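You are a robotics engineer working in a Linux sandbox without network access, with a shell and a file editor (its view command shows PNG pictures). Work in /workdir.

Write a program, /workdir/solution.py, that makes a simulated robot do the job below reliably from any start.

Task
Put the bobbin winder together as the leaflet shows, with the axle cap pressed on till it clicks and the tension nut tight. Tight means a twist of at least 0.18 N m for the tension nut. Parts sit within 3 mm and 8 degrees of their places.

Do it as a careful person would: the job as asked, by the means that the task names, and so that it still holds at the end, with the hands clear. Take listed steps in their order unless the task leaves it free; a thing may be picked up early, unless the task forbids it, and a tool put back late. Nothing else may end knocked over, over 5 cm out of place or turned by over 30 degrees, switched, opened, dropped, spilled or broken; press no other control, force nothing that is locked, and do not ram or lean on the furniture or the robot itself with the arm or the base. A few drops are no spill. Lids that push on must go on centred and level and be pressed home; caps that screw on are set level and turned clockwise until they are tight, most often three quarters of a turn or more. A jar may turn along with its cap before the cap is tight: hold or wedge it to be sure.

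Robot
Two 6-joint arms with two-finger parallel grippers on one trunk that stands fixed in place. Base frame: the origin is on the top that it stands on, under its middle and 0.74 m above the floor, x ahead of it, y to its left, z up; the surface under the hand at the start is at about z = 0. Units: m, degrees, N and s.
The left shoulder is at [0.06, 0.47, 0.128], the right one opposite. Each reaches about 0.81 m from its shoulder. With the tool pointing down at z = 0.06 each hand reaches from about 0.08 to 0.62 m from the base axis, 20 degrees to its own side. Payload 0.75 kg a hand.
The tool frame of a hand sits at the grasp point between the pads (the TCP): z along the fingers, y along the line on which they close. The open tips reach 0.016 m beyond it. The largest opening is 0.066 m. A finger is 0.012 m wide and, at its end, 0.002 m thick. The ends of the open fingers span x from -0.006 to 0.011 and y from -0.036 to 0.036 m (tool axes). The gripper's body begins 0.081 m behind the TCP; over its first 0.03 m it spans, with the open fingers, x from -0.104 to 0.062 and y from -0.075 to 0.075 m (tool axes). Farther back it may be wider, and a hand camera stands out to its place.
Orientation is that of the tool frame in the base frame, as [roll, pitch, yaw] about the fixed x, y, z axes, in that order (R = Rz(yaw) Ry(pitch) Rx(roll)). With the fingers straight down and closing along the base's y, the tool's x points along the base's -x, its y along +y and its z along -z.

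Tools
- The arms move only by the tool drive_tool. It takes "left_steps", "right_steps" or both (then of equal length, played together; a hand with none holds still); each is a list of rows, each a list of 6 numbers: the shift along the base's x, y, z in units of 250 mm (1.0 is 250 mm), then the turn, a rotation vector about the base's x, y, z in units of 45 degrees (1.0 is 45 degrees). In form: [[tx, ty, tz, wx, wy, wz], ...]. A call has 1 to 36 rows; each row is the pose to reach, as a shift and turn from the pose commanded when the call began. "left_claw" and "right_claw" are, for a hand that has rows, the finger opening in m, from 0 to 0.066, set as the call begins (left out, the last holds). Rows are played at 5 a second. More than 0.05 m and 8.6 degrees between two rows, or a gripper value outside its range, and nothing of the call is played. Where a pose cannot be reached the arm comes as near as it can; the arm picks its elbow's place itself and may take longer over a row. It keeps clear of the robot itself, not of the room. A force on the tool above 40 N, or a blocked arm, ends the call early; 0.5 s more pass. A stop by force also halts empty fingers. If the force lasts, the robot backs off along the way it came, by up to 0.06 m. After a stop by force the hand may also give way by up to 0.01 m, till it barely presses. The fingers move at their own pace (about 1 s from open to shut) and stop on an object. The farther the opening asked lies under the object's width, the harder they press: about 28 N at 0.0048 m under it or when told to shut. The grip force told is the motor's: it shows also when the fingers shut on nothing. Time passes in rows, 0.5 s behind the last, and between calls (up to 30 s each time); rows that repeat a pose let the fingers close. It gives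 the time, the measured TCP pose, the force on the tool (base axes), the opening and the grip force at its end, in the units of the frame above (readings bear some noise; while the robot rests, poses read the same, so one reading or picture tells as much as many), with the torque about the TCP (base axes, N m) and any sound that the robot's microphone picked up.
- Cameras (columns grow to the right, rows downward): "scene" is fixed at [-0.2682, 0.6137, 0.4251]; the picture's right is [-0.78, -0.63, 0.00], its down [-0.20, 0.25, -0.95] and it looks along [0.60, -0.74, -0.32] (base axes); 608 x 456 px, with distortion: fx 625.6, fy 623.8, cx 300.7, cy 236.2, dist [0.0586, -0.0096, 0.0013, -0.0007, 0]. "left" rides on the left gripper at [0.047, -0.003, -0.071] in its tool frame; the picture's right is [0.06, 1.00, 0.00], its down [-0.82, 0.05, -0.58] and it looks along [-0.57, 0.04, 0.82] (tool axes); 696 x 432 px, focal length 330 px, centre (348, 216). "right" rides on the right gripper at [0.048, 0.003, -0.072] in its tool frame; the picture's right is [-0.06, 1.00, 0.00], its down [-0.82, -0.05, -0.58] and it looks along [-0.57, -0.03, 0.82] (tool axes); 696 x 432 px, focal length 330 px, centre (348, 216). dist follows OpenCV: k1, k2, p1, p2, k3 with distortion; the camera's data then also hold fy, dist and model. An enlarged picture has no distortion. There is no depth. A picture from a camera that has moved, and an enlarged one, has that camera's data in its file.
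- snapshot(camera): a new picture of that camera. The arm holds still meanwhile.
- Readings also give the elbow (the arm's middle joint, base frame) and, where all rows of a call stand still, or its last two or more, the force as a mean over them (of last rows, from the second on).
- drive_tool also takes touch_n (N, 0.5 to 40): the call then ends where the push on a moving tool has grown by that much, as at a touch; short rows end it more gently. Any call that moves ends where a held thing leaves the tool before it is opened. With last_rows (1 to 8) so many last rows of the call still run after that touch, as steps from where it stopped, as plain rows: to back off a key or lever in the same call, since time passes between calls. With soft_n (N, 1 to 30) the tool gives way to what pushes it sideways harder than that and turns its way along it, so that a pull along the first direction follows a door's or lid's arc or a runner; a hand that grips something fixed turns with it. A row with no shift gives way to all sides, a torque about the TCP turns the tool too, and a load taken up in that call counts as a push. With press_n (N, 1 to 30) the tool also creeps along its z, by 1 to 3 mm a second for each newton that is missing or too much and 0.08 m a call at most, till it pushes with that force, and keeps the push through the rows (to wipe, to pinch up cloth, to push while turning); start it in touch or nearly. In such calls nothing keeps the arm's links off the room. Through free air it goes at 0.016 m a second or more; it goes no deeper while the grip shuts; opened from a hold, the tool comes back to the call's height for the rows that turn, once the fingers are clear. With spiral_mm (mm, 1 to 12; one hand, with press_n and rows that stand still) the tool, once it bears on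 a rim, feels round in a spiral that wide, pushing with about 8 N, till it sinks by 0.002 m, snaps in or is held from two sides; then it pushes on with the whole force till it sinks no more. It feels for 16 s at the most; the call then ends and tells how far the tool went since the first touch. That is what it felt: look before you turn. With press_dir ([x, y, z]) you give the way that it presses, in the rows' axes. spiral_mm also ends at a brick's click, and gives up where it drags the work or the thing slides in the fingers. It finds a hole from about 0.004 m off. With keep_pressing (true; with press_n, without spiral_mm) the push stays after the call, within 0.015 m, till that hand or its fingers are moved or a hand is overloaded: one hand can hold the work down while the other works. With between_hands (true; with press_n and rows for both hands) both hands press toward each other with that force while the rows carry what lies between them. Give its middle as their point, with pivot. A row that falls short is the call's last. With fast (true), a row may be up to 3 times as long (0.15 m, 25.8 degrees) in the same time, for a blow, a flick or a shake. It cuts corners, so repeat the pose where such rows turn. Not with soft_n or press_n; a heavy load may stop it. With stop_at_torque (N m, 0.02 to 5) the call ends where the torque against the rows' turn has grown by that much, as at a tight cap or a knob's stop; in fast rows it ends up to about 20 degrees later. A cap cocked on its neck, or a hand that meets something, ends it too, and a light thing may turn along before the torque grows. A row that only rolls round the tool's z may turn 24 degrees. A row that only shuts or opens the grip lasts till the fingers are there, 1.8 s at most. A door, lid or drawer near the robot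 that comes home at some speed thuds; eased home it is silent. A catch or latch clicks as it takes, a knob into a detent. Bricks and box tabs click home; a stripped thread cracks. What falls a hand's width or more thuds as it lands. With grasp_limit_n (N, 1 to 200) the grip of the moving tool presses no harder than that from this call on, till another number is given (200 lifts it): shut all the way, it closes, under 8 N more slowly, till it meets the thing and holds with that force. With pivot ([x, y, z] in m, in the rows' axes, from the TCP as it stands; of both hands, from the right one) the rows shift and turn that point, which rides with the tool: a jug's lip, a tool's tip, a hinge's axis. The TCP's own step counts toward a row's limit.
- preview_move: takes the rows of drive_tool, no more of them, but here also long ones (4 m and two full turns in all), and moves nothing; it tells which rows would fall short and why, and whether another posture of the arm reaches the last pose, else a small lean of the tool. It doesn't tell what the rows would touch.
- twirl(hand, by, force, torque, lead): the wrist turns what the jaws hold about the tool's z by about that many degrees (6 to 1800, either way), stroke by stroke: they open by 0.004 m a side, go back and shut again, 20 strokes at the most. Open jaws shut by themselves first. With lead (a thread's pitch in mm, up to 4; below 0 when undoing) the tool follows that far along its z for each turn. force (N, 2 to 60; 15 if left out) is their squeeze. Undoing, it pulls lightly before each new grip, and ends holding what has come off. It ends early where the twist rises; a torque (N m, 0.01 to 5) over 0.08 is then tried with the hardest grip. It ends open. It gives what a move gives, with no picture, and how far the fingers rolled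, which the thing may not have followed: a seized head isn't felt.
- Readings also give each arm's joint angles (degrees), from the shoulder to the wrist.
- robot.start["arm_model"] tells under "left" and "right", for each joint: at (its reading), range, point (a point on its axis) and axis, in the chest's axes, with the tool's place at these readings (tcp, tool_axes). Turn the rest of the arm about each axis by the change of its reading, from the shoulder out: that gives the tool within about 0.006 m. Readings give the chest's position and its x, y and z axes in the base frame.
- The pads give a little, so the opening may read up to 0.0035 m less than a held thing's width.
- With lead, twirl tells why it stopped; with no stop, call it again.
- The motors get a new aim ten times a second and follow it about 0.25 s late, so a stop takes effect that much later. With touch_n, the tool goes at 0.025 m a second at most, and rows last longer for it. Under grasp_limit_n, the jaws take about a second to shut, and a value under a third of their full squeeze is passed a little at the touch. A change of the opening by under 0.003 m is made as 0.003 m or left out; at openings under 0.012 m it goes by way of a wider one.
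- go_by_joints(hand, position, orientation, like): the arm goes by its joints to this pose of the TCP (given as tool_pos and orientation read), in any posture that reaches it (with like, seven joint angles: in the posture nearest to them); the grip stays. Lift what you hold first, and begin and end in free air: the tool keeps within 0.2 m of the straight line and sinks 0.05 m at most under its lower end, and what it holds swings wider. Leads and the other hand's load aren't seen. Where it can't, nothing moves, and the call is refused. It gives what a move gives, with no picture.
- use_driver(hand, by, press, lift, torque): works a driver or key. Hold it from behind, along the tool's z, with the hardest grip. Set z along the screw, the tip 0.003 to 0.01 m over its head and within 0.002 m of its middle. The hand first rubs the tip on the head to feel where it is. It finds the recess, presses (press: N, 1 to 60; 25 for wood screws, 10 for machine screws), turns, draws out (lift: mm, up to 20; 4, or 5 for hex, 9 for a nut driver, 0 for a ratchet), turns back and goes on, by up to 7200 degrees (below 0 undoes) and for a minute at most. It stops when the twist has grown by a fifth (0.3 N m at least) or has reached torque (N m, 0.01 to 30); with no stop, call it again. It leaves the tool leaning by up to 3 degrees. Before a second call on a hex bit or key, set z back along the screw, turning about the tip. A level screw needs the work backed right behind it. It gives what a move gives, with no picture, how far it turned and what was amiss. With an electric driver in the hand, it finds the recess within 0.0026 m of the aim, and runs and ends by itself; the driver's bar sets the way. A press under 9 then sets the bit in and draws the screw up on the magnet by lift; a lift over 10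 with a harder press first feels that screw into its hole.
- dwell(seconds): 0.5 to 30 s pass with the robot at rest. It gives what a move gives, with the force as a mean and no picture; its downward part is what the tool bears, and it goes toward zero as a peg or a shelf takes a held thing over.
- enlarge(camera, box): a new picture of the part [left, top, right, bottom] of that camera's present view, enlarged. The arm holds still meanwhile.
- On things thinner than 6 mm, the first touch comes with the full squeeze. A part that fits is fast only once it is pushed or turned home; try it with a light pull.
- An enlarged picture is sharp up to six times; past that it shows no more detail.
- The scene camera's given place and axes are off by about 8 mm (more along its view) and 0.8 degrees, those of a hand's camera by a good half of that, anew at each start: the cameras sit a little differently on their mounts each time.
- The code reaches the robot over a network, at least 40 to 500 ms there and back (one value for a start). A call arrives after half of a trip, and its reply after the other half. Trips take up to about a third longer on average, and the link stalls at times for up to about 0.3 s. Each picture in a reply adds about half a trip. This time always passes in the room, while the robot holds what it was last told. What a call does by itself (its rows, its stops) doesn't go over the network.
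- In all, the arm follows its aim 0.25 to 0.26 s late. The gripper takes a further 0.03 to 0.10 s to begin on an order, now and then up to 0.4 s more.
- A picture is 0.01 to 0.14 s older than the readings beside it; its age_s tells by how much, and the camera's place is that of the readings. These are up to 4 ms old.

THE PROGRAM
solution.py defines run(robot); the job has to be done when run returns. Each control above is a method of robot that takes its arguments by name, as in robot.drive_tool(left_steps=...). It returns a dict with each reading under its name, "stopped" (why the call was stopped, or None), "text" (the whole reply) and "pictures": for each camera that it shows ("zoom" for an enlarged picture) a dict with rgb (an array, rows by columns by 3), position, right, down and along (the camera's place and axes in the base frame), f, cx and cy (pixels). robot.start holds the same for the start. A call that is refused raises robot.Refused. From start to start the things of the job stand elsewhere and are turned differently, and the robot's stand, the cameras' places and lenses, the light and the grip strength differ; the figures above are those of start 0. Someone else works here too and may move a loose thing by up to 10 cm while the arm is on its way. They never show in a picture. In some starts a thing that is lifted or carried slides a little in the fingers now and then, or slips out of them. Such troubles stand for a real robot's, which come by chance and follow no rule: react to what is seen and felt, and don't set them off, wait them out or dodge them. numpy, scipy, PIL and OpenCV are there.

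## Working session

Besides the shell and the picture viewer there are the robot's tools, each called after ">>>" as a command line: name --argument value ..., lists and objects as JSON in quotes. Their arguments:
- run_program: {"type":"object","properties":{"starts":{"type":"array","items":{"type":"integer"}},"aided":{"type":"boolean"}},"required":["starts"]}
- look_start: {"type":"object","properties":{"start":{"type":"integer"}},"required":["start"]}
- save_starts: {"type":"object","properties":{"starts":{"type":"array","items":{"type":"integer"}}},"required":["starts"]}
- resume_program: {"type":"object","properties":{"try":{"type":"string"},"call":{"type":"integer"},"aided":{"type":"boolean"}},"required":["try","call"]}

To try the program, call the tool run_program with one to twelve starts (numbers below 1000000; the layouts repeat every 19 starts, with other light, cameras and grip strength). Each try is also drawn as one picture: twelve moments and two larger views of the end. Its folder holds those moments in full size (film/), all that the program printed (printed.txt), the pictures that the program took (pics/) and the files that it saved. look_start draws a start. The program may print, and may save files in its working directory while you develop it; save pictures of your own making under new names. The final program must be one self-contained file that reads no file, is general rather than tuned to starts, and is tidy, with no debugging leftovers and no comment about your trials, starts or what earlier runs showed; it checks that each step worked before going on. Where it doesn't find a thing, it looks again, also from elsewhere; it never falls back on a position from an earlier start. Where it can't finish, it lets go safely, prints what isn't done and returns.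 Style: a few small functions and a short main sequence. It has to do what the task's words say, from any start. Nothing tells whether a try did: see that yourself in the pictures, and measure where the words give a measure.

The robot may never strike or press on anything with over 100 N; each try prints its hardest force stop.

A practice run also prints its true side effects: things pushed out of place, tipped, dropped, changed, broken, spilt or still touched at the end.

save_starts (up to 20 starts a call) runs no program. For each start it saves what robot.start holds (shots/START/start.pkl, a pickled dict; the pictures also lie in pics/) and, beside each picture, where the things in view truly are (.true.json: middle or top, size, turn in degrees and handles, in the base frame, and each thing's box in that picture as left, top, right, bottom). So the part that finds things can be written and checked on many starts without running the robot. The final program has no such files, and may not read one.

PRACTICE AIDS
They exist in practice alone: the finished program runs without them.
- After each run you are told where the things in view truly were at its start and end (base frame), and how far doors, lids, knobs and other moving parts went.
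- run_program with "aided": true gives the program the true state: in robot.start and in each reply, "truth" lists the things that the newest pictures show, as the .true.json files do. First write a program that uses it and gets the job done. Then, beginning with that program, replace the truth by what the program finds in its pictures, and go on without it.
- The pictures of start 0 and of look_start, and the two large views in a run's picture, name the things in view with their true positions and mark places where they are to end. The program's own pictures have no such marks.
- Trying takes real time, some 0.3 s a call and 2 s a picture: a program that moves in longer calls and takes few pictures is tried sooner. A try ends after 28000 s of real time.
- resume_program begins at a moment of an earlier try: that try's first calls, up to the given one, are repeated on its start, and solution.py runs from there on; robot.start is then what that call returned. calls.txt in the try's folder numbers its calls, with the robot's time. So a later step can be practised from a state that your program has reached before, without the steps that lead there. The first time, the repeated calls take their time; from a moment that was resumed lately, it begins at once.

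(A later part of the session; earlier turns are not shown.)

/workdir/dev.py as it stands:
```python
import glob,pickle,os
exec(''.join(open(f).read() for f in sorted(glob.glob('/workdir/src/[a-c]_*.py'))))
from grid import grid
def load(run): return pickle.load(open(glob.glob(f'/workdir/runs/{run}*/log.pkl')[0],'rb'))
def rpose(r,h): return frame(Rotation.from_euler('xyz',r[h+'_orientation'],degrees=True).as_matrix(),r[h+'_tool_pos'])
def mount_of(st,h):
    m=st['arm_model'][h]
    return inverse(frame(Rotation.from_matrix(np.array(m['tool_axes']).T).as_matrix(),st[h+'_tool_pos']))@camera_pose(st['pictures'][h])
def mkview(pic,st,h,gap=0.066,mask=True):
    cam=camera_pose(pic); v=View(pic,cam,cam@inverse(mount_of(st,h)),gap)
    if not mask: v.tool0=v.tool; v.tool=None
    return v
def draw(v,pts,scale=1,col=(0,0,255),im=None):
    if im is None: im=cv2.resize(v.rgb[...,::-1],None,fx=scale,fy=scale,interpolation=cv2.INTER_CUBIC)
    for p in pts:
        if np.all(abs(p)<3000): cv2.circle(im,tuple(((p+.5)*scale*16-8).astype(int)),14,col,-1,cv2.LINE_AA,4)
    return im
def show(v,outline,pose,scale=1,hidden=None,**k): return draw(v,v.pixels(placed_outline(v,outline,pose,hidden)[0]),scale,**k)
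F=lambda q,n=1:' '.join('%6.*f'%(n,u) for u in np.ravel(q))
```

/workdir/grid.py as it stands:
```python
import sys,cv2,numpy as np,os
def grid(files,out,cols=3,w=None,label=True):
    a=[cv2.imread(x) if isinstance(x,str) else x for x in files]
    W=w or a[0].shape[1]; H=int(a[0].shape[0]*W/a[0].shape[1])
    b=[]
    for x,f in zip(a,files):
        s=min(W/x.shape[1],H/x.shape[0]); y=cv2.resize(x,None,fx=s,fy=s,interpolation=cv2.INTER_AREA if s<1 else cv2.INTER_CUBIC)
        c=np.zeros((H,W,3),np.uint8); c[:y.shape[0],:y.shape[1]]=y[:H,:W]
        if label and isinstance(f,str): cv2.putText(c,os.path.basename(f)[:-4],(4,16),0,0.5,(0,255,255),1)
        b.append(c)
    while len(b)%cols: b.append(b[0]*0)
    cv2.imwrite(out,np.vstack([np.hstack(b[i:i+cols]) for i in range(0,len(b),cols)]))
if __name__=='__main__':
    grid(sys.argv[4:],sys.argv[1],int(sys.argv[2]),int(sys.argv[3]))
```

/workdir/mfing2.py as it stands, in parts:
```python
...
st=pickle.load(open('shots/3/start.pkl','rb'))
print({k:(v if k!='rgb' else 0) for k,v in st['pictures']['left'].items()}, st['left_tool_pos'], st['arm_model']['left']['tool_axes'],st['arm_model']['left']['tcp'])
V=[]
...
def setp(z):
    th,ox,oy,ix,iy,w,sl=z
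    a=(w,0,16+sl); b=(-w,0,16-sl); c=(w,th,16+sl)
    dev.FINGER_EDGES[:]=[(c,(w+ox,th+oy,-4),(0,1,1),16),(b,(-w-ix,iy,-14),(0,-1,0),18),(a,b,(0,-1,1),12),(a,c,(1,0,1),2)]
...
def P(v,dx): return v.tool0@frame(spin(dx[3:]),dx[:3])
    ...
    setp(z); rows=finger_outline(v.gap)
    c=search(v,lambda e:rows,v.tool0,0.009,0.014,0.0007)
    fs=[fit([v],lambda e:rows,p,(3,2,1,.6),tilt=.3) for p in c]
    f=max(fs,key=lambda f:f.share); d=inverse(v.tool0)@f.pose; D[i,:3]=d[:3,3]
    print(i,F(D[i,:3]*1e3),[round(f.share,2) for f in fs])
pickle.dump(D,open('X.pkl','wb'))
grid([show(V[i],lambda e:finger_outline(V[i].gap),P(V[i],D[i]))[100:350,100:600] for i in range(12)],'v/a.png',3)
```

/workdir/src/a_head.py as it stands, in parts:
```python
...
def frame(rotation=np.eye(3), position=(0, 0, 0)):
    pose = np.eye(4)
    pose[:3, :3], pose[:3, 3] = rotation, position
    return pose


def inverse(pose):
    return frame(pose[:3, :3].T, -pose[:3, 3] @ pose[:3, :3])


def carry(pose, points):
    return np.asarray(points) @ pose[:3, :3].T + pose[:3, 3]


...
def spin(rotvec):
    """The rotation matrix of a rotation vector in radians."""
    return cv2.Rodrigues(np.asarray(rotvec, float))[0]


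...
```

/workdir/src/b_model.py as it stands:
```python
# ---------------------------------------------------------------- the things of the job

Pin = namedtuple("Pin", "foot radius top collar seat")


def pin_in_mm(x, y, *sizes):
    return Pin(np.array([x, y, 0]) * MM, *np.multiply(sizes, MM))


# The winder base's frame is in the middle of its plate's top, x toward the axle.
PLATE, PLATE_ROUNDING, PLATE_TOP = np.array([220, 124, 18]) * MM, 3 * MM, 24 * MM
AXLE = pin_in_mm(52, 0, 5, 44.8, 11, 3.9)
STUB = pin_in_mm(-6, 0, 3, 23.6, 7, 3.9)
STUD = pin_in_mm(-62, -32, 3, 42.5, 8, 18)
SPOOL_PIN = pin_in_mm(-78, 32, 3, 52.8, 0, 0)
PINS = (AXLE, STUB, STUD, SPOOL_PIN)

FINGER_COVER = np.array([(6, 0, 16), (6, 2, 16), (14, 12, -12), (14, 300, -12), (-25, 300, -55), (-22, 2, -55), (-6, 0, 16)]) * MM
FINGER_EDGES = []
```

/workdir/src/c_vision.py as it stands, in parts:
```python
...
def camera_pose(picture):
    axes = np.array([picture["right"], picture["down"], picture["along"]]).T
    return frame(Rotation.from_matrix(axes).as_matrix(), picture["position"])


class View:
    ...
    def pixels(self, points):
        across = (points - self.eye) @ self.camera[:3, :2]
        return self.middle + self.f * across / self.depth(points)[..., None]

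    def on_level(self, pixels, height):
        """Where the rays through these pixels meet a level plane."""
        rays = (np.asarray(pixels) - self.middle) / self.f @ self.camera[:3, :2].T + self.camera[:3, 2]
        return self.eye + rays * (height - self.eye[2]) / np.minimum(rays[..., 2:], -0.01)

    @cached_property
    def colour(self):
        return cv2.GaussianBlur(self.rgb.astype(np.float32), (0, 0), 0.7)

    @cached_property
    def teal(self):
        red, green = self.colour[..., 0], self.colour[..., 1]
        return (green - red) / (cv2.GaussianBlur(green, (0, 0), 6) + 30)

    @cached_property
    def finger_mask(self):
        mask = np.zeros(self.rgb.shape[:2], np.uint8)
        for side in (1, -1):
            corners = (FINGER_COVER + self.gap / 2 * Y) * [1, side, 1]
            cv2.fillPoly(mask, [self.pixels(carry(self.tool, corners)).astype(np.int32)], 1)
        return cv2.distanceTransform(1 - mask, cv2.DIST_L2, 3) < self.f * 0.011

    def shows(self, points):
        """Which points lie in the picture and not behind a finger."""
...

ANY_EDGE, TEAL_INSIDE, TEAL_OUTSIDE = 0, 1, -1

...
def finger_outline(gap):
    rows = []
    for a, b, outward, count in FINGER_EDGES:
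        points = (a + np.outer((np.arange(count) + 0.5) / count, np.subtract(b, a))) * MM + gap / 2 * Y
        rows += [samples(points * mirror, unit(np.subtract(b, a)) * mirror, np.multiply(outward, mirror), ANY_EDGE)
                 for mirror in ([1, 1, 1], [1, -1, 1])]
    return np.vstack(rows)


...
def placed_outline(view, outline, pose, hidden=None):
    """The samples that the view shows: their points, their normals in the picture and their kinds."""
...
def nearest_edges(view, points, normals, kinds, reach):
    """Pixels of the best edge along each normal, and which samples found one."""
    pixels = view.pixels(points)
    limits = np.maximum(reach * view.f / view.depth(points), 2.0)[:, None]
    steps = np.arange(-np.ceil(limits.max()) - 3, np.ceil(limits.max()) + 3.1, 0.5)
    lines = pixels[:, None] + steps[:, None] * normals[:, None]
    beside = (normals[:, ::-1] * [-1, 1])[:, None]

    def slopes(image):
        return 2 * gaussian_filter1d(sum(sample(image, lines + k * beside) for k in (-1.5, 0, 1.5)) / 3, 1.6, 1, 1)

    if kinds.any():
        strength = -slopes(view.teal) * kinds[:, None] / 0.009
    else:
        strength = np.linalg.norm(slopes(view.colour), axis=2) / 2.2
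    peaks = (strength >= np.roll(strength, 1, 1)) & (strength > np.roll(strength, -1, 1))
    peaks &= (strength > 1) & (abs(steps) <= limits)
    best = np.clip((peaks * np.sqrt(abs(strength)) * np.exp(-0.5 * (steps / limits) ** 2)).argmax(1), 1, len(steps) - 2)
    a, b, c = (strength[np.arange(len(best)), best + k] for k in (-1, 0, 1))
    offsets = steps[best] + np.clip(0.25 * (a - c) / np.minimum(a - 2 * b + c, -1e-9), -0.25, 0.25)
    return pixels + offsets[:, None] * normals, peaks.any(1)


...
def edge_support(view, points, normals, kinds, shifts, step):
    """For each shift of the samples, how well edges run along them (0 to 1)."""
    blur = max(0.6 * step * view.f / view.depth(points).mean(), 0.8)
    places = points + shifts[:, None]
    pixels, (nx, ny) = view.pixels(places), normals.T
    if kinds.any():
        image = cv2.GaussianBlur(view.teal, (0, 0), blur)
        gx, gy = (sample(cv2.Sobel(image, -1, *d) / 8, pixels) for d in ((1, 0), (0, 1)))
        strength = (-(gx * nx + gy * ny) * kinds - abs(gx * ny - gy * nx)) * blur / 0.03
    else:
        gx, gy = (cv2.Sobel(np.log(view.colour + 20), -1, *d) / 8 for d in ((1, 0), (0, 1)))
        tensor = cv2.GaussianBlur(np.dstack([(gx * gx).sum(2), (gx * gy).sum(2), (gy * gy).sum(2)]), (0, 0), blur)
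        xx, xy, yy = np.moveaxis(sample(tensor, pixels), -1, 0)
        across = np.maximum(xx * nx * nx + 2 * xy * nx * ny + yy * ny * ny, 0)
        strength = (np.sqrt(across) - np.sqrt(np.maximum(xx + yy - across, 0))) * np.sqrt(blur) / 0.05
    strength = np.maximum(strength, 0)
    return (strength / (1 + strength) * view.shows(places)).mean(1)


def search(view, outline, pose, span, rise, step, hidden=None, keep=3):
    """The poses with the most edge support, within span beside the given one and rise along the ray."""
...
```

View /workdir/v/a.png

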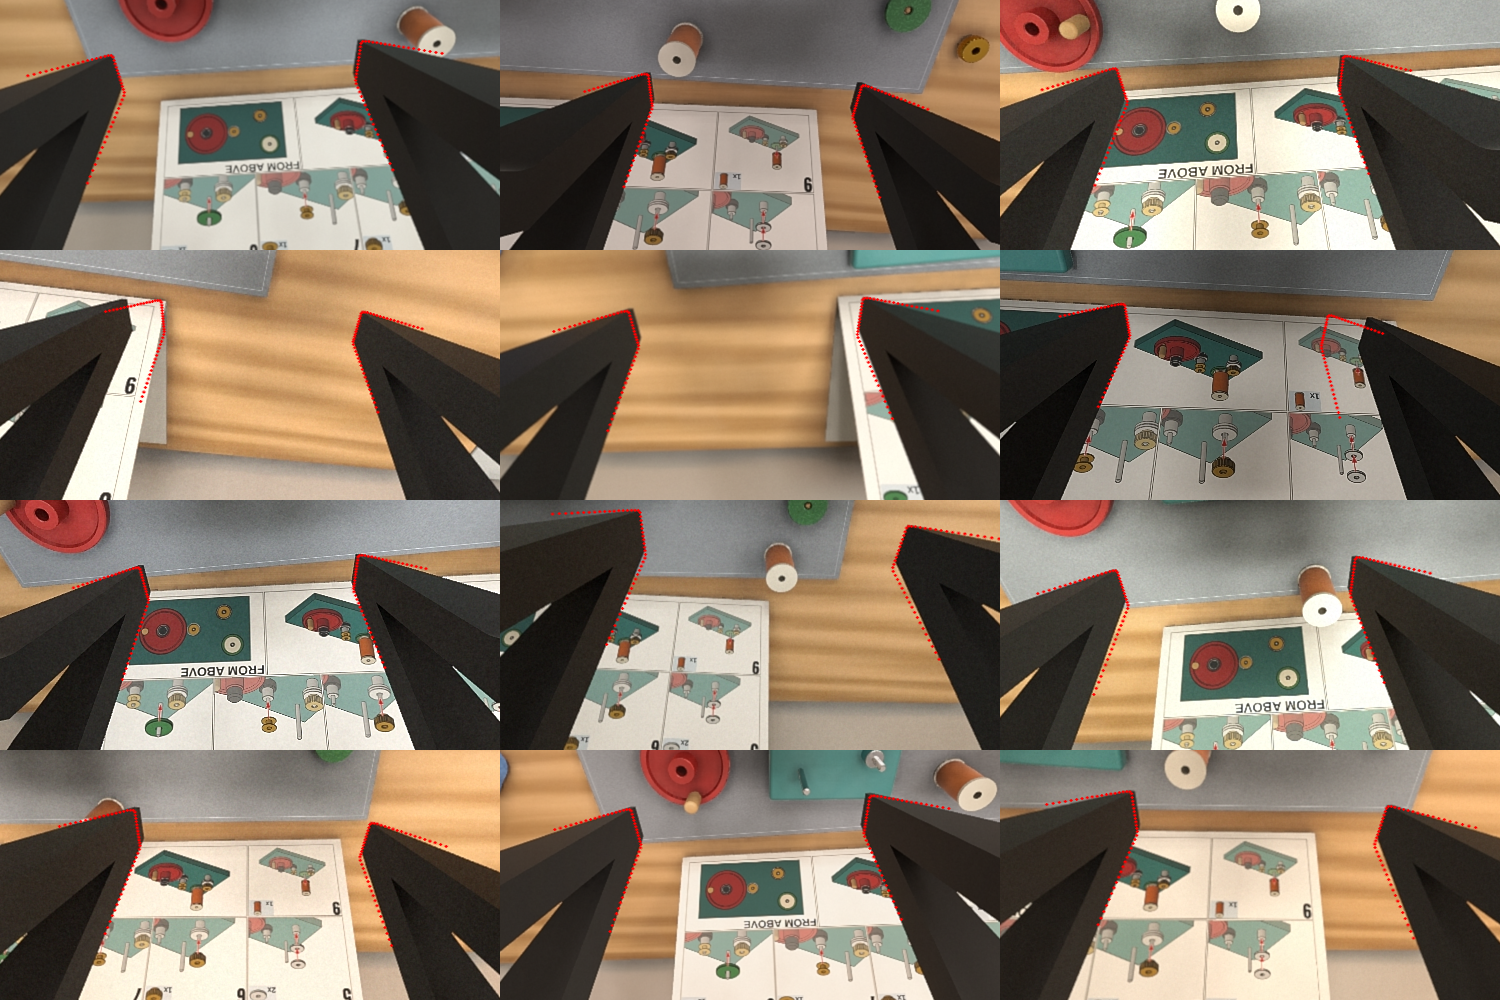

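```bash
cd /workdir; cat > t1.py <<'E'
from dev import *
st,log=load('012_start3')
print(F(mount_of(st,'right')[:3,3]*1e3),F(mount_of(st,'left')[:3,3]*1e3))
last=None
for k,a,r in log[:70]:
    if k=='move': last=r
    else:
        h=a['c']; m=inverse(rpose(last,h))@camera_pose(r['pictures'][h])
        print(h,F(m[:3,3]*1e3),F(Rotation.from_matrix(m[:3,:3]).as_rotvec(degrees=True),2), r['clock']-last['clock'] if 'clock' in r else '')
print(r.keys()); print([r for k,a,r in log if k=='snap'][0].keys());print([r for k,a,r in log if k=='snap'][0]['text'])
E
python3 t1.py
```

```text
  47.5    2.8  -71.8   48.3   -2.8  -70.1
right   47.5    2.8  -71.3 -27.04 -28.58  90.25 
right   47.9    2.9  -71.8 -26.91 -28.59  90.24 
right   47.7    2.7  -71.7 -26.84 -28.67  90.21 
right   47.4    2.8  -71.7 -26.79 -28.63  90.23 
right   47.5    2.7  -72.3 -26.93 -28.53  90.38 
right   47.8    2.7  -71.7 -26.97 -28.47  90.22 
right   47.5    2.4  -72.2 -26.87 -28.60  90.27 
right   47.5    3.0  -71.7 -26.93 -28.57  90.23 
right   48.3    2.7  -71.5 -26.93 -28.68  90.11 
right   47.6    2.9  -71.8 -26.92 -28.61  90.14 
right   47.7    2.8  -71.7 -26.82 -28.80  90.46 
right   48.1    2.8  -72.1 -26.86 -28.54  90.19 
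right   47.1    3.1  -71.8 -26.93 -28.74  90.21 
right   47.6    2.5  -71.7 -26.89 -28.68  90.27 
right   47.5    3.0  -72.3 -26.93 -28.42  90.28 
left   48.5   -2.9  -70.3 -28.23 -26.46  83.72 
left   48.2   -3.2  -68.9 -28.18 -26.56  83.69 
left   48.5   -2.8  -70.2 -28.11 -26.35  83.75 
left   48.4   -3.0  -70.2 -28.07 -26.39  83.74 
left   48.2   -3.0  -70.2 -28.08 -26.51  83.68 
left   48.2   -3.0  -70.2 -28.07 -26.52  83.70 
left   48.1   -2.9  -70.2 -27.99 -26.46  83.68 
left   48.5   -2.9  -70.2 -28.01 -26.53  83.67 
left   48.8   -3.1  -70.3 -28.25 -26.48  83.61 
left   48.7   -2.8  -70.3 -28.10 -26.46  83.76 
left   48.7   -2.9  -70.3 -28.19 -26.45  83.55 
left   49.0   -2.8  -70.5 -28.11 -26.40  83.74 
left   48.9   -3.1  -69.6 -28.14 -26.55  83.72 
left   48.8   -2.9  -70.7 -28.15 -26.51  83.69 
left   48.4   -3.7  -70.8 -28.01 -26.33  83.69 
dict_keys(['stopped', 'text', 'clock', 'left_tool_pos', 'left_orientation', 'left_ft_force', 'left_wrist_torque', 'left_finger_gap', 'left_grasp_force', 'left_joint angles', 'left_elbow', 'right_tool_pos', 'right_orientation', 'right_ft_force', 'right_wrist_torque', 'right_finger_gap', 'right_grasp_force', 'right_joint angles', 'right_elbow', "left joints allow a turn about the tool's z of", 'chest position', 'chest axes', 'truth', 'pictures'])
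dict_keys(['stopped', 'text', 'taken', 'truth', 'pictures'])
taken
```

```bash
cd /workdir; python3 - <<'E'
import re
s=open('src/c_vision.py').read()
s=s.replace('''    @cached_property
    def finger_mask(self):''','''    @cached_property
    def dark(self):
        return 0.5 / (1 + (self.colour.mean(2) / 75) ** 3)

    def channel(self, kinds):
        return self.dark if kinds[0] == DARK_INSIDE else self.teal

    @cached_property
    def finger_mask(self):''')
s=s.replace("ANY_EDGE, TEAL_INSIDE, TEAL_OUTSIDE = 0, 1, -1","ANY_EDGE, TEAL_INSIDE, TEAL_OUTSIDE, DARK_INSIDE = 0, 1, -1, 2")
s=s.replace("np.multiply(outward, mirror), ANY_EDGE)","np.multiply(outward, mirror), DARK_INSIDE)")
s=s.replace("-slopes(view.teal) * kinds[:, None] / 0.009","-slopes(view.channel(kinds)) * np.sign(kinds)[:, None] / 0.009")
s=s.replace("cv2.GaussianBlur(view.teal, (0, 0), blur)","cv2.GaussianBlur(view.channel(kinds), (0, 0), blur)")
s=s.replace("(-(gx * nx + gy * ny) * kinds -","(-(gx * nx + gy * ny) * np.sign(kinds) -")
open('src/c_vision.py','w').write(s)
s=open('mfing2.py').read()
s=s[:s.index("pickle.dump")].replace("0.009,0.014,0.0007","0.016,0.018,0.0008").replace("    print(i,F","    0 and print(i,F").replace("print({k","0 and print({k")
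s+='''
for reach in (3,2,1.5,1,.6,.6):
    setp(z); M=[]
    for v,dx in zip(V,D):
        rows=finger_outline(v.gap); pose=P(v,dx); sh=v.shows(carry(pose,rows[:,:3]))
        pts,n,kd=placed_outline(v,lambda e:rows,pose); e,f=nearest_edges(v,pts,n,kd,reach*MM); M.append((sh,n,e,f))
    def R1(i,dx):
        v=V[i]; sh,n,e,f=M[i]
        return np.r_[((v.pixels(carry(P(v,dx),finger_outline(v.gap)[sh,:3]))-e)*n).sum(1)[f],dx[3:]/np.radians(.45)*.7]
    for it in range(2):
        setp(z)
        for i in range(len(V)): D[i]=least_squares(lambda x:R1(i,x),D[i],loss='cauchy',f_scale=max(.4,reach),x_scale=[.001]*3+[.01]*3,max_nfev=6).x
        def R(x):
            setp(x); return np.concatenate([R1(i,D[i]) for i in range(len(V))]+[(x-[1.5,5,9,6,1.2,6,0])*.3])
        s=least_squares(R,z,loss='cauchy',f_scale=max(.4,reach),max_nfev=5); z=s.x
    print(F(z,2),'|',F(D.mean(0)[:3]*1e3,2),F(np.degrees(D.mean(0)[3:]),2),'sd',F(D.std(0)[:3]*1e3,2),F(np.degrees(D.std(0)[3:]),2),np.median(abs(s.fun)))
setp(z)
pickle.dump(D,open('X.pkl','wb'))
grid([show(V[i],lambda e:finger_outline(V[i].gap),P(V[i],D[i]))[100:350,100:600] for i in range(12)],'v/a.png',3)
'''
open('mfing2.py','w').write(s)
E
time python3 mfing2.py
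```

```text
  2.49   5.89   5.78   7.92   2.20   5.10   1.82 |   0.45   0.08   2.65  -0.06   0.78   0.05 sd   4.32   3.36   7.75   0.83   0.67   0.86 0.33968189590946685
  2.62   5.92   5.63   7.85   2.24   5.03   1.56 |   0.47   0.05   3.09  -0.11   0.61  -0.01 sd   4.51   3.25   7.85   1.29   0.85   0.91 0.3240151843102452
  2.52   5.92   5.82   7.65   2.18   5.00   1.30 |   0.47   0.03   3.20  -0.13   0.99  -0.03 sd   4.57   3.24   7.89   1.36   0.81   0.91 0.2994536833418805
  2.35   5.91   6.18   7.53   2.16   4.97   1.14 |   0.50   0.01   3.20  -0.16   1.40  -0.06 sd   4.61   3.20   7.88   1.45   0.76   0.92 0.2563499125792147
  2.19   5.91   6.54   7.49   2.15   4.94   1.04 |   0.53   0.03   3.15  -0.16   1.80  -0.06 sd   4.62   3.17   7.79   1.44   0.71   0.85 0.20565421621071453
  2.10   5.88   6.79   7.38   2.15   4.94   0.84 |   0.63  -0.10   2.91  -0.15   2.10  -0.10 sd   4.63   3.05   7.83   1.51   0.72   1.08 0.19203423111592763
real	0m11.727s
user	0m14.279s
sys	0m0.813s
```

View /workdir/v/a.png

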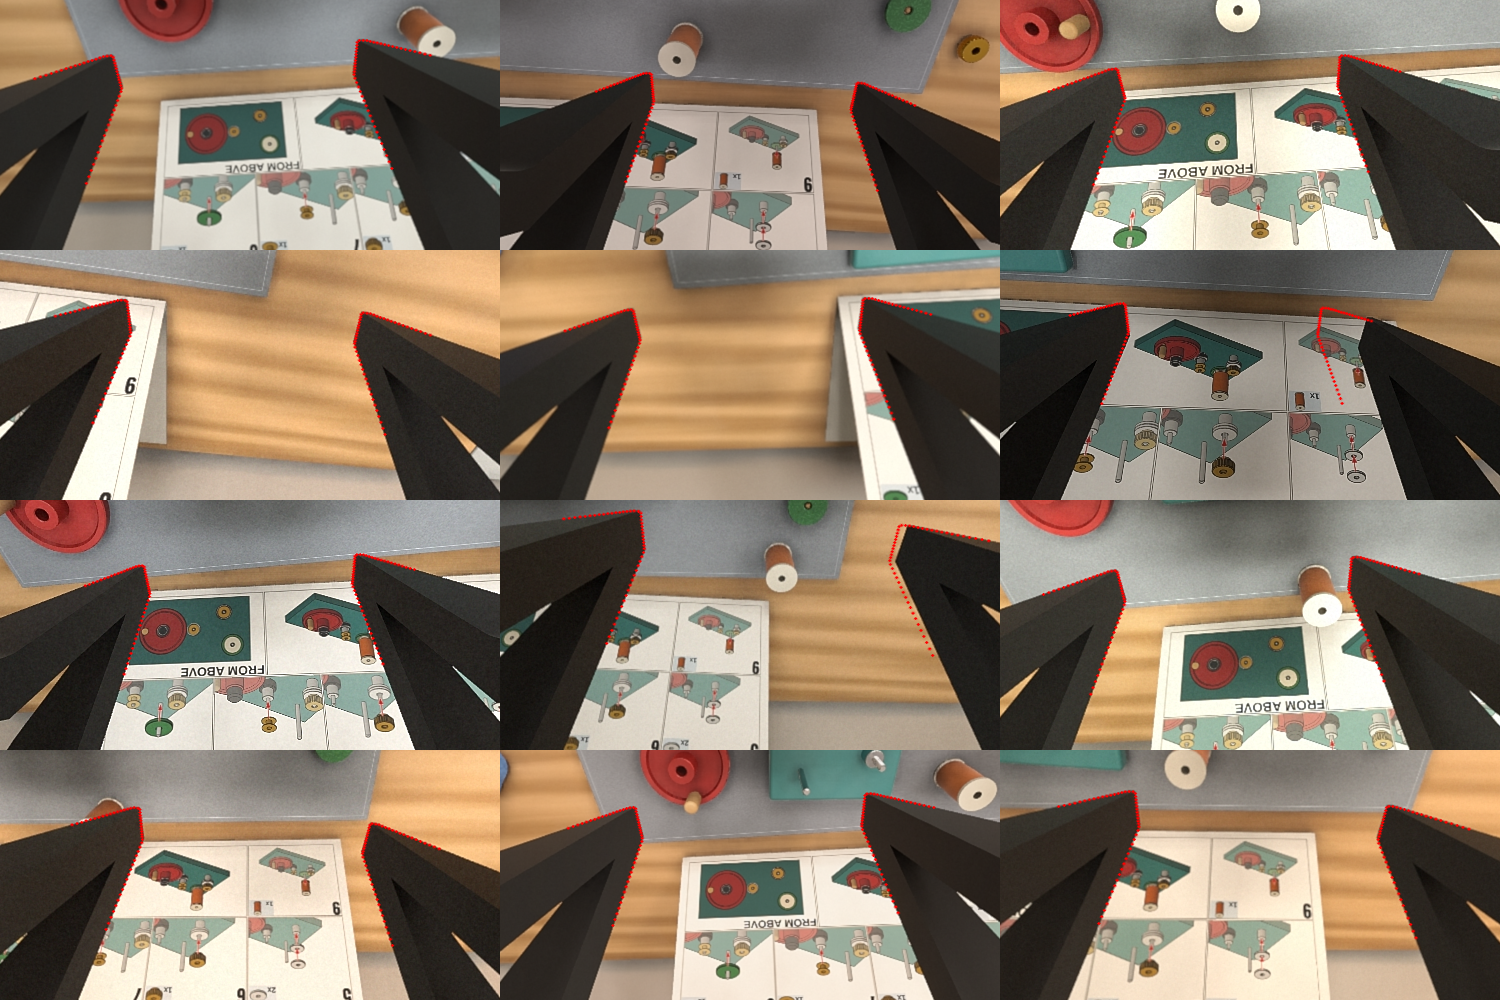

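```bash
cd /workdir; cat > mfing2.py <<'E'
from dev import *
import dev
V=[]
for s in range(19):
    st=pickle.load(open(f'shots/{s}/start.pkl','rb'))
    for h in ('right','left'):
        V.append([mkview(st['pictures'][h],st,h,st[h+'_finger_gap'],False)])
st,log=load('010')
for k,a,r in log:
    if k=='move': gap=r['right_finger_gap']
    elif a['tag']=='gap' and gap>0.01: V[6].append(mkview(list(r['pictures'].values())[0],st,'right',gap,False))
def setp(z):
    th,ox,oy,ix,iy,xa,ya,za,xb,yb,zb=z
    a=(xa,ya,za); b=(xb,yb,zb); c=(xa,ya+th,za)
    dev.FINGER_EDGES[:]=[(c,(xa+ox,ya+th+oy,-4),(0,1,1),16),(b,(xb-ix,yb+iy,-14),(0,-1,0),18),(a,b,(0,-1,1),12),(a,c,(1,0,1),2)]
z0=np.array([2.3,5.9,6.2,7.5,2.2,5,0,17,-5,0,15]);z=z0.copy(); D=np.zeros((len(V),6))
def P(v,dx): return v.tool0@frame(spin(dx[3:]),dx[:3])
for i,vs in enumerate(V):
    v=vs[0]; setp(z); rows=finger_outline(v.gap)
    c=search(v,lambda e:rows,v.tool0,0.016,0.028,0.0008,keep=4)
    fs=[fit([v],lambda e:rows,p,(3,2,1,.6),tilt=.3) for p in c]
    f=max(fs,key=lambda f:f.share); d=inverse(v.tool0)@f.pose; D[i,:3]=d[:3,3]
    if f.share<.7 or f is not fs[0]: print(i,F(D[i,:3]*1e3),[round(f.share,2) for f in fs])
for reach in (2,1.5,1,.6,.6,.6,.6,.6):
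    setp(z); M=[]
    for vs,dx in zip(V,D):
        M.append([])
        for v in vs:
            rows=finger_outline(v.gap); pose=P(v,dx); sh=v.shows(carry(pose,rows[:,:3]))
            pts,n,kd=placed_outline(v,lambda e:rows,pose); e,f=nearest_edges(v,pts,n,kd,reach*MM); M[-1].append((v,sh,n,e,f))
    def R1(i,dx):
        return np.concatenate([((v.pixels(carry(P(v,dx),finger_outline(v.gap)[sh,:3]))-e)*n).sum(1)[f] for v,sh,n,e,f in M[i]])
    # joint GN
    for it in range(3):
        setp(z); H=np.zeros((len(z)+6*len(V),)*2); g=np.zeros(len(H)); allr=[]
        r0=[R1(i,D[i]) for i in range(len(V))]; Jz=[[] for _ in V]
        for k in range(len(z)):
            setp(z+np.eye(len(z))[k]*.01)
            for i in range(len(V)): Jz[i].append((R1(i,D[i])-r0[i])/.01)
        setp(z)
        for i in range(len(V)):
            Jd=[(R1(i,D[i]+np.eye(6)[k]*1e-5)-r0[i])/1e-5 for k in range(6)]
            J=np.array(Jz[i]+Jd).T; w=1/(1+(r0[i]/max(.4,reach))**2)/.8**2; idx=np.r_[:len(z),len(z)+6*i+np.arange(6)]
            H[np.ix_(idx,idx)]+=(J.T*w)@J; g[idx]+=J.T@(w*r0[i])
        pr=np.r_[np.ones(len(z))/3**2,np.tile(np.r_[[.006]*3,[np.radians(.5)]*3]**-2.,len(V))]
        x=np.r_[z-z0,D.ravel()]; dx=-np.linalg.solve(H+np.diag(pr),g+pr*x); z=z+dx[:len(z)]; D=D+dx[len(z):].reshape(-1,6)
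    print(F(z,2),'|',F(D.mean(0)[:3]*1e3,2),F(np.degrees(D.mean(0)[3:]),2),'sd',F(D.std(0)[:3]*1e3,2),F(np.degrees(D.std(0)[3:]),2),np.median(abs(np.concatenate(r0))).round(3))
setp(z)
print(F([np.median(abs(r)) for r in r0],2))
print(F(D[::2].mean(0)[:3]*1e3),F(D[1::2].mean(0)[:3]*1e3))
pickle.dump(D,open('X.pkl','wb'))
grid([show(V[i][0],lambda e:finger_outline(V[i][0].gap),P(V[i][0],D[i]))[100:350,100:600] for i in range(9)]+[show(v,lambda e:finger_outline(v.gap),P(v,D[6]))[100:350,100:600] for v in V[6][2::3]],'v/a.png',3)
E
time python3 mfing2.py
```

```text
0    6.0   -3.0   -5.0 [0.53, 0.29, 0.28, 0.22]
3    2.3   -0.8   -1.8 [0.64, 0.27, 0.33, 0.33]
4    2.3    0.2   -0.5 [0.53, 0.5, 0.28, 0.32]
5    2.6   -0.3   -4.7 [0.58, 0.28, 0.29, 0.35]
7   15.8    5.7   -6.2 [0.42, 0.22, 0.16, 0.19]
9   -0.4    1.6   -2.0 [0.51, 0.3, 0.25, 0.3]
10    2.6    0.2    0.1 [0.67, 0.31, 0.33, 0.29]
11    6.9    2.8   -6.6 [0.59, 0.27, 0.24, 0.26]
13   -0.4    0.1    4.2 [0.67, 0.39, 0.24, 0.21]
14    1.2   -4.2    4.6 [0.67, 0.3, 0.27, 0.28]
15    7.5   -0.1   -7.6 [0.48, 0.23, 0.21, 0.21]
16    9.2    1.8   -7.1 [0.51, 0.26, 0.23, 0.25]
17    0.2    0.8    5.7 [0.57, 0.3, 0.3, 0.3]
20    5.1   -3.5   12.5 [0.65, 0.25, 0.25, 0.31]
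21   -0.7   -1.1    2.5 [0.59, 0.32, 0.26, 0.23]
23    1.1    3.7    1.3 [0.69, 0.35, 0.28, 0.3]
24    7.4    1.0   -4.1 [0.5, 0.25, 0.25, 0.24]
25    5.5   -5.0   -1.8 [0.66, 0.36, 0.28, 0.31]
26    3.9   -1.1   -6.1 [0.57, 0.26, 0.27, 0.2]
28    7.4   -4.7   -6.1 [0.61, 0.42, 0.46, 0.28]
29    2.1    1.7   -3.0 [0.7, 0.32, 0.36, 0.3]
31    7.4   -0.1   -9.2 [0.64, 0.61, 0.41, 0.32]
32    2.5   -0.9   -3.9 [0.68, 0.31, 0.25, 0.28]
33    3.2   -3.0   -2.8 [0.62, 0.33, 0.29, 0.35]
34   -0.1    0.7   -4.9 [0.64, 0.35, 0.36, 0.31]
36    2.5    3.6   -5.6 [0.66, 0.27, 0.36, 0.32]
37    3.7   -0.6    0.2 [0.57, 0.24, 0.49, 0.23]
  1.63   4.49   8.70  10.70   3.03   7.25   0.01  16.90  -2.43  -0.05  16.12 |   0.51  -0.38  -0.85   0.01  -0.00   0.05 sd   4.47   2.49   5.52   0.33   0.21   0.28 0.136
  1.55   4.00   8.77  10.78   3.04   7.33   0.04  15.86  -2.29  -0.10  15.41 |   0.53  -0.38  -0.01   0.01   0.00   0.05 sd   4.47   2.49   5.52   0.36   0.24   0.28 0.117
  1.54   3.98   8.67  10.75   3.03   7.33   0.05  15.72  -2.27  -0.10  15.28 |   0.53  -0.38   0.13   0.01   0.00   0.05 sd   4.47   2.49   5.52   0.36   0.24   0.28 0.113
  1.55   4.00   8.64  10.74   3.03   7.32   0.06  15.73  -2.27  -0.10  15.28 |   0.53  -0.38   0.13   0.01   0.00   0.05 sd   4.47   2.49   5.52   0.34   0.23   0.28 0.109
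  1.55   4.00   8.65  10.75   3.03   7.32   0.06  15.76  -2.27  -0.10  15.30 |   0.53  -0.38   0.11   0.01   0.00   0.05 sd   4.47   2.49   5.52   0.34   0.23   0.28 0.109
  1.55   4.00   8.65  10.75   3.03   7.32   0.06  15.76  -2.27  -0.10  15.31 |   0.53  -0.38   0.10   0.01   0.00   0.05 sd   4.47   2.49   5.52   0.34   0.23   0.28 0.11
  1.55   4.00   8.65  10.75   3.03   7.32   0.06  15.76  -2.27  -0.10  15.30 |   0.53  -0.38   0.10   0.01   0.00   0.05 sd   4.47   2.49   5.52   0.34   0.23   0.28 0.11
  1.55   4.00   8.65  10.75   3.03   7.32   0.06  15.76  -2.27  -0.10  15.31 |   0.53  -0.38   0.10   0.01   0.00   0.05 sd   4.47   2.49   5.52   0.34   0.23   0.28 0.11
  0.12   0.09   0.14   0.11   0.22   0.11   0.15   0.12   0.09   0.13   0.09   0.12   0.08   0.31   0.23   0.07   0.07   0.07   0.06   0.09   0.07   0.12   0.08   0.12   0.11   0.10   0.10   0.07   0.12   0.08   0.18   0.08   0.15   0.09   0.07   0.07   0.07   0.08
   0.5   -1.2    0.1    0.5    0.4    0.1
real	0m12.605s
user	0m11.552s
sys	0m1.543s
```

```bash
cd /workdir; python3 - <<'E'
s=open('src/b_model.py').read()
s=s.replace("FINGER_EDGES = []","""FINGER_EDGES = (((7.3, 1.6, 16), (11.3, 10.25, -3.8), (0, 1, 1), 16), ((-2.3, -0.1, 15.5), (-13, 2.9, -13.8), (0, -1, 0), 18),
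                ((7.3, 0.05, 16), (-2.3, -0.1, 15.5), (0, -1, 1), 12), ((7.3, 0.05, 16), (7.3, 1.6, 16), (1, 0, 1), 2))""")
open('src/b_model.py','w').write(s)
E
cat > t1.py <<'E'
from dev import *
st,log=load('009')
ims=[]
for i,(k,a,r) in enumerate(log):
    if k=='zoom': 
        p=r['pictures']['zoom']; im=p['rgb'][...,::-1].copy(); cv2.putText(im,f"{i} {a['tag']} {a['c']} {p['f']:.0f}",(5,20),0,.7,(0,255,255),2); ims.append(im[:,100:600])
print(len(ims))
grid(ims[:12],'v/a.png',4); grid(ims[12:],'v/b.png',4)
for t in st['truth']: print(t['name'],t['centre'],t['size'])
E
python3 t1.py
```

```text
24
winder base [0.292, -0.072, 0.042] [0.22, 0.125, 0.072]
crank wheel [0.363, -0.245, 0.027] [0.09, 0.09, 0.042]
tyred spindle [0.195, -0.085, 0.027] [0.025, 0.025, 0.041]
brass bobbin [0.222, -0.242, 0.02] [0.02, 0.019, 0.012]
tension disc [0.292, 0.178, 0.016] [0.03, 0.029, 0.004]
tension disc [0.292, 0.108, 0.016] [0.03, 0.029, 0.004]
spool felt [0.367, 0.178, 0.017] [0.04, 0.038, 0.005]
thread spool [0.419, -0.048, 0.034] [0.031, 0.029, 0.056]
axle cap [0.196, -0.042, 0.014] [0.022, 0.022, 0.016]
tension nut [0.269, 0.225, 0.014] [0.026, 0.026, 0.015]
bobbin winder board [0.292, -0.072, 0.009] [0.6, 0.33, 0.018]
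bobbin winder leaflet [0.579, -0.096, 0.133] [0.42, 0.193, 0.265]
```

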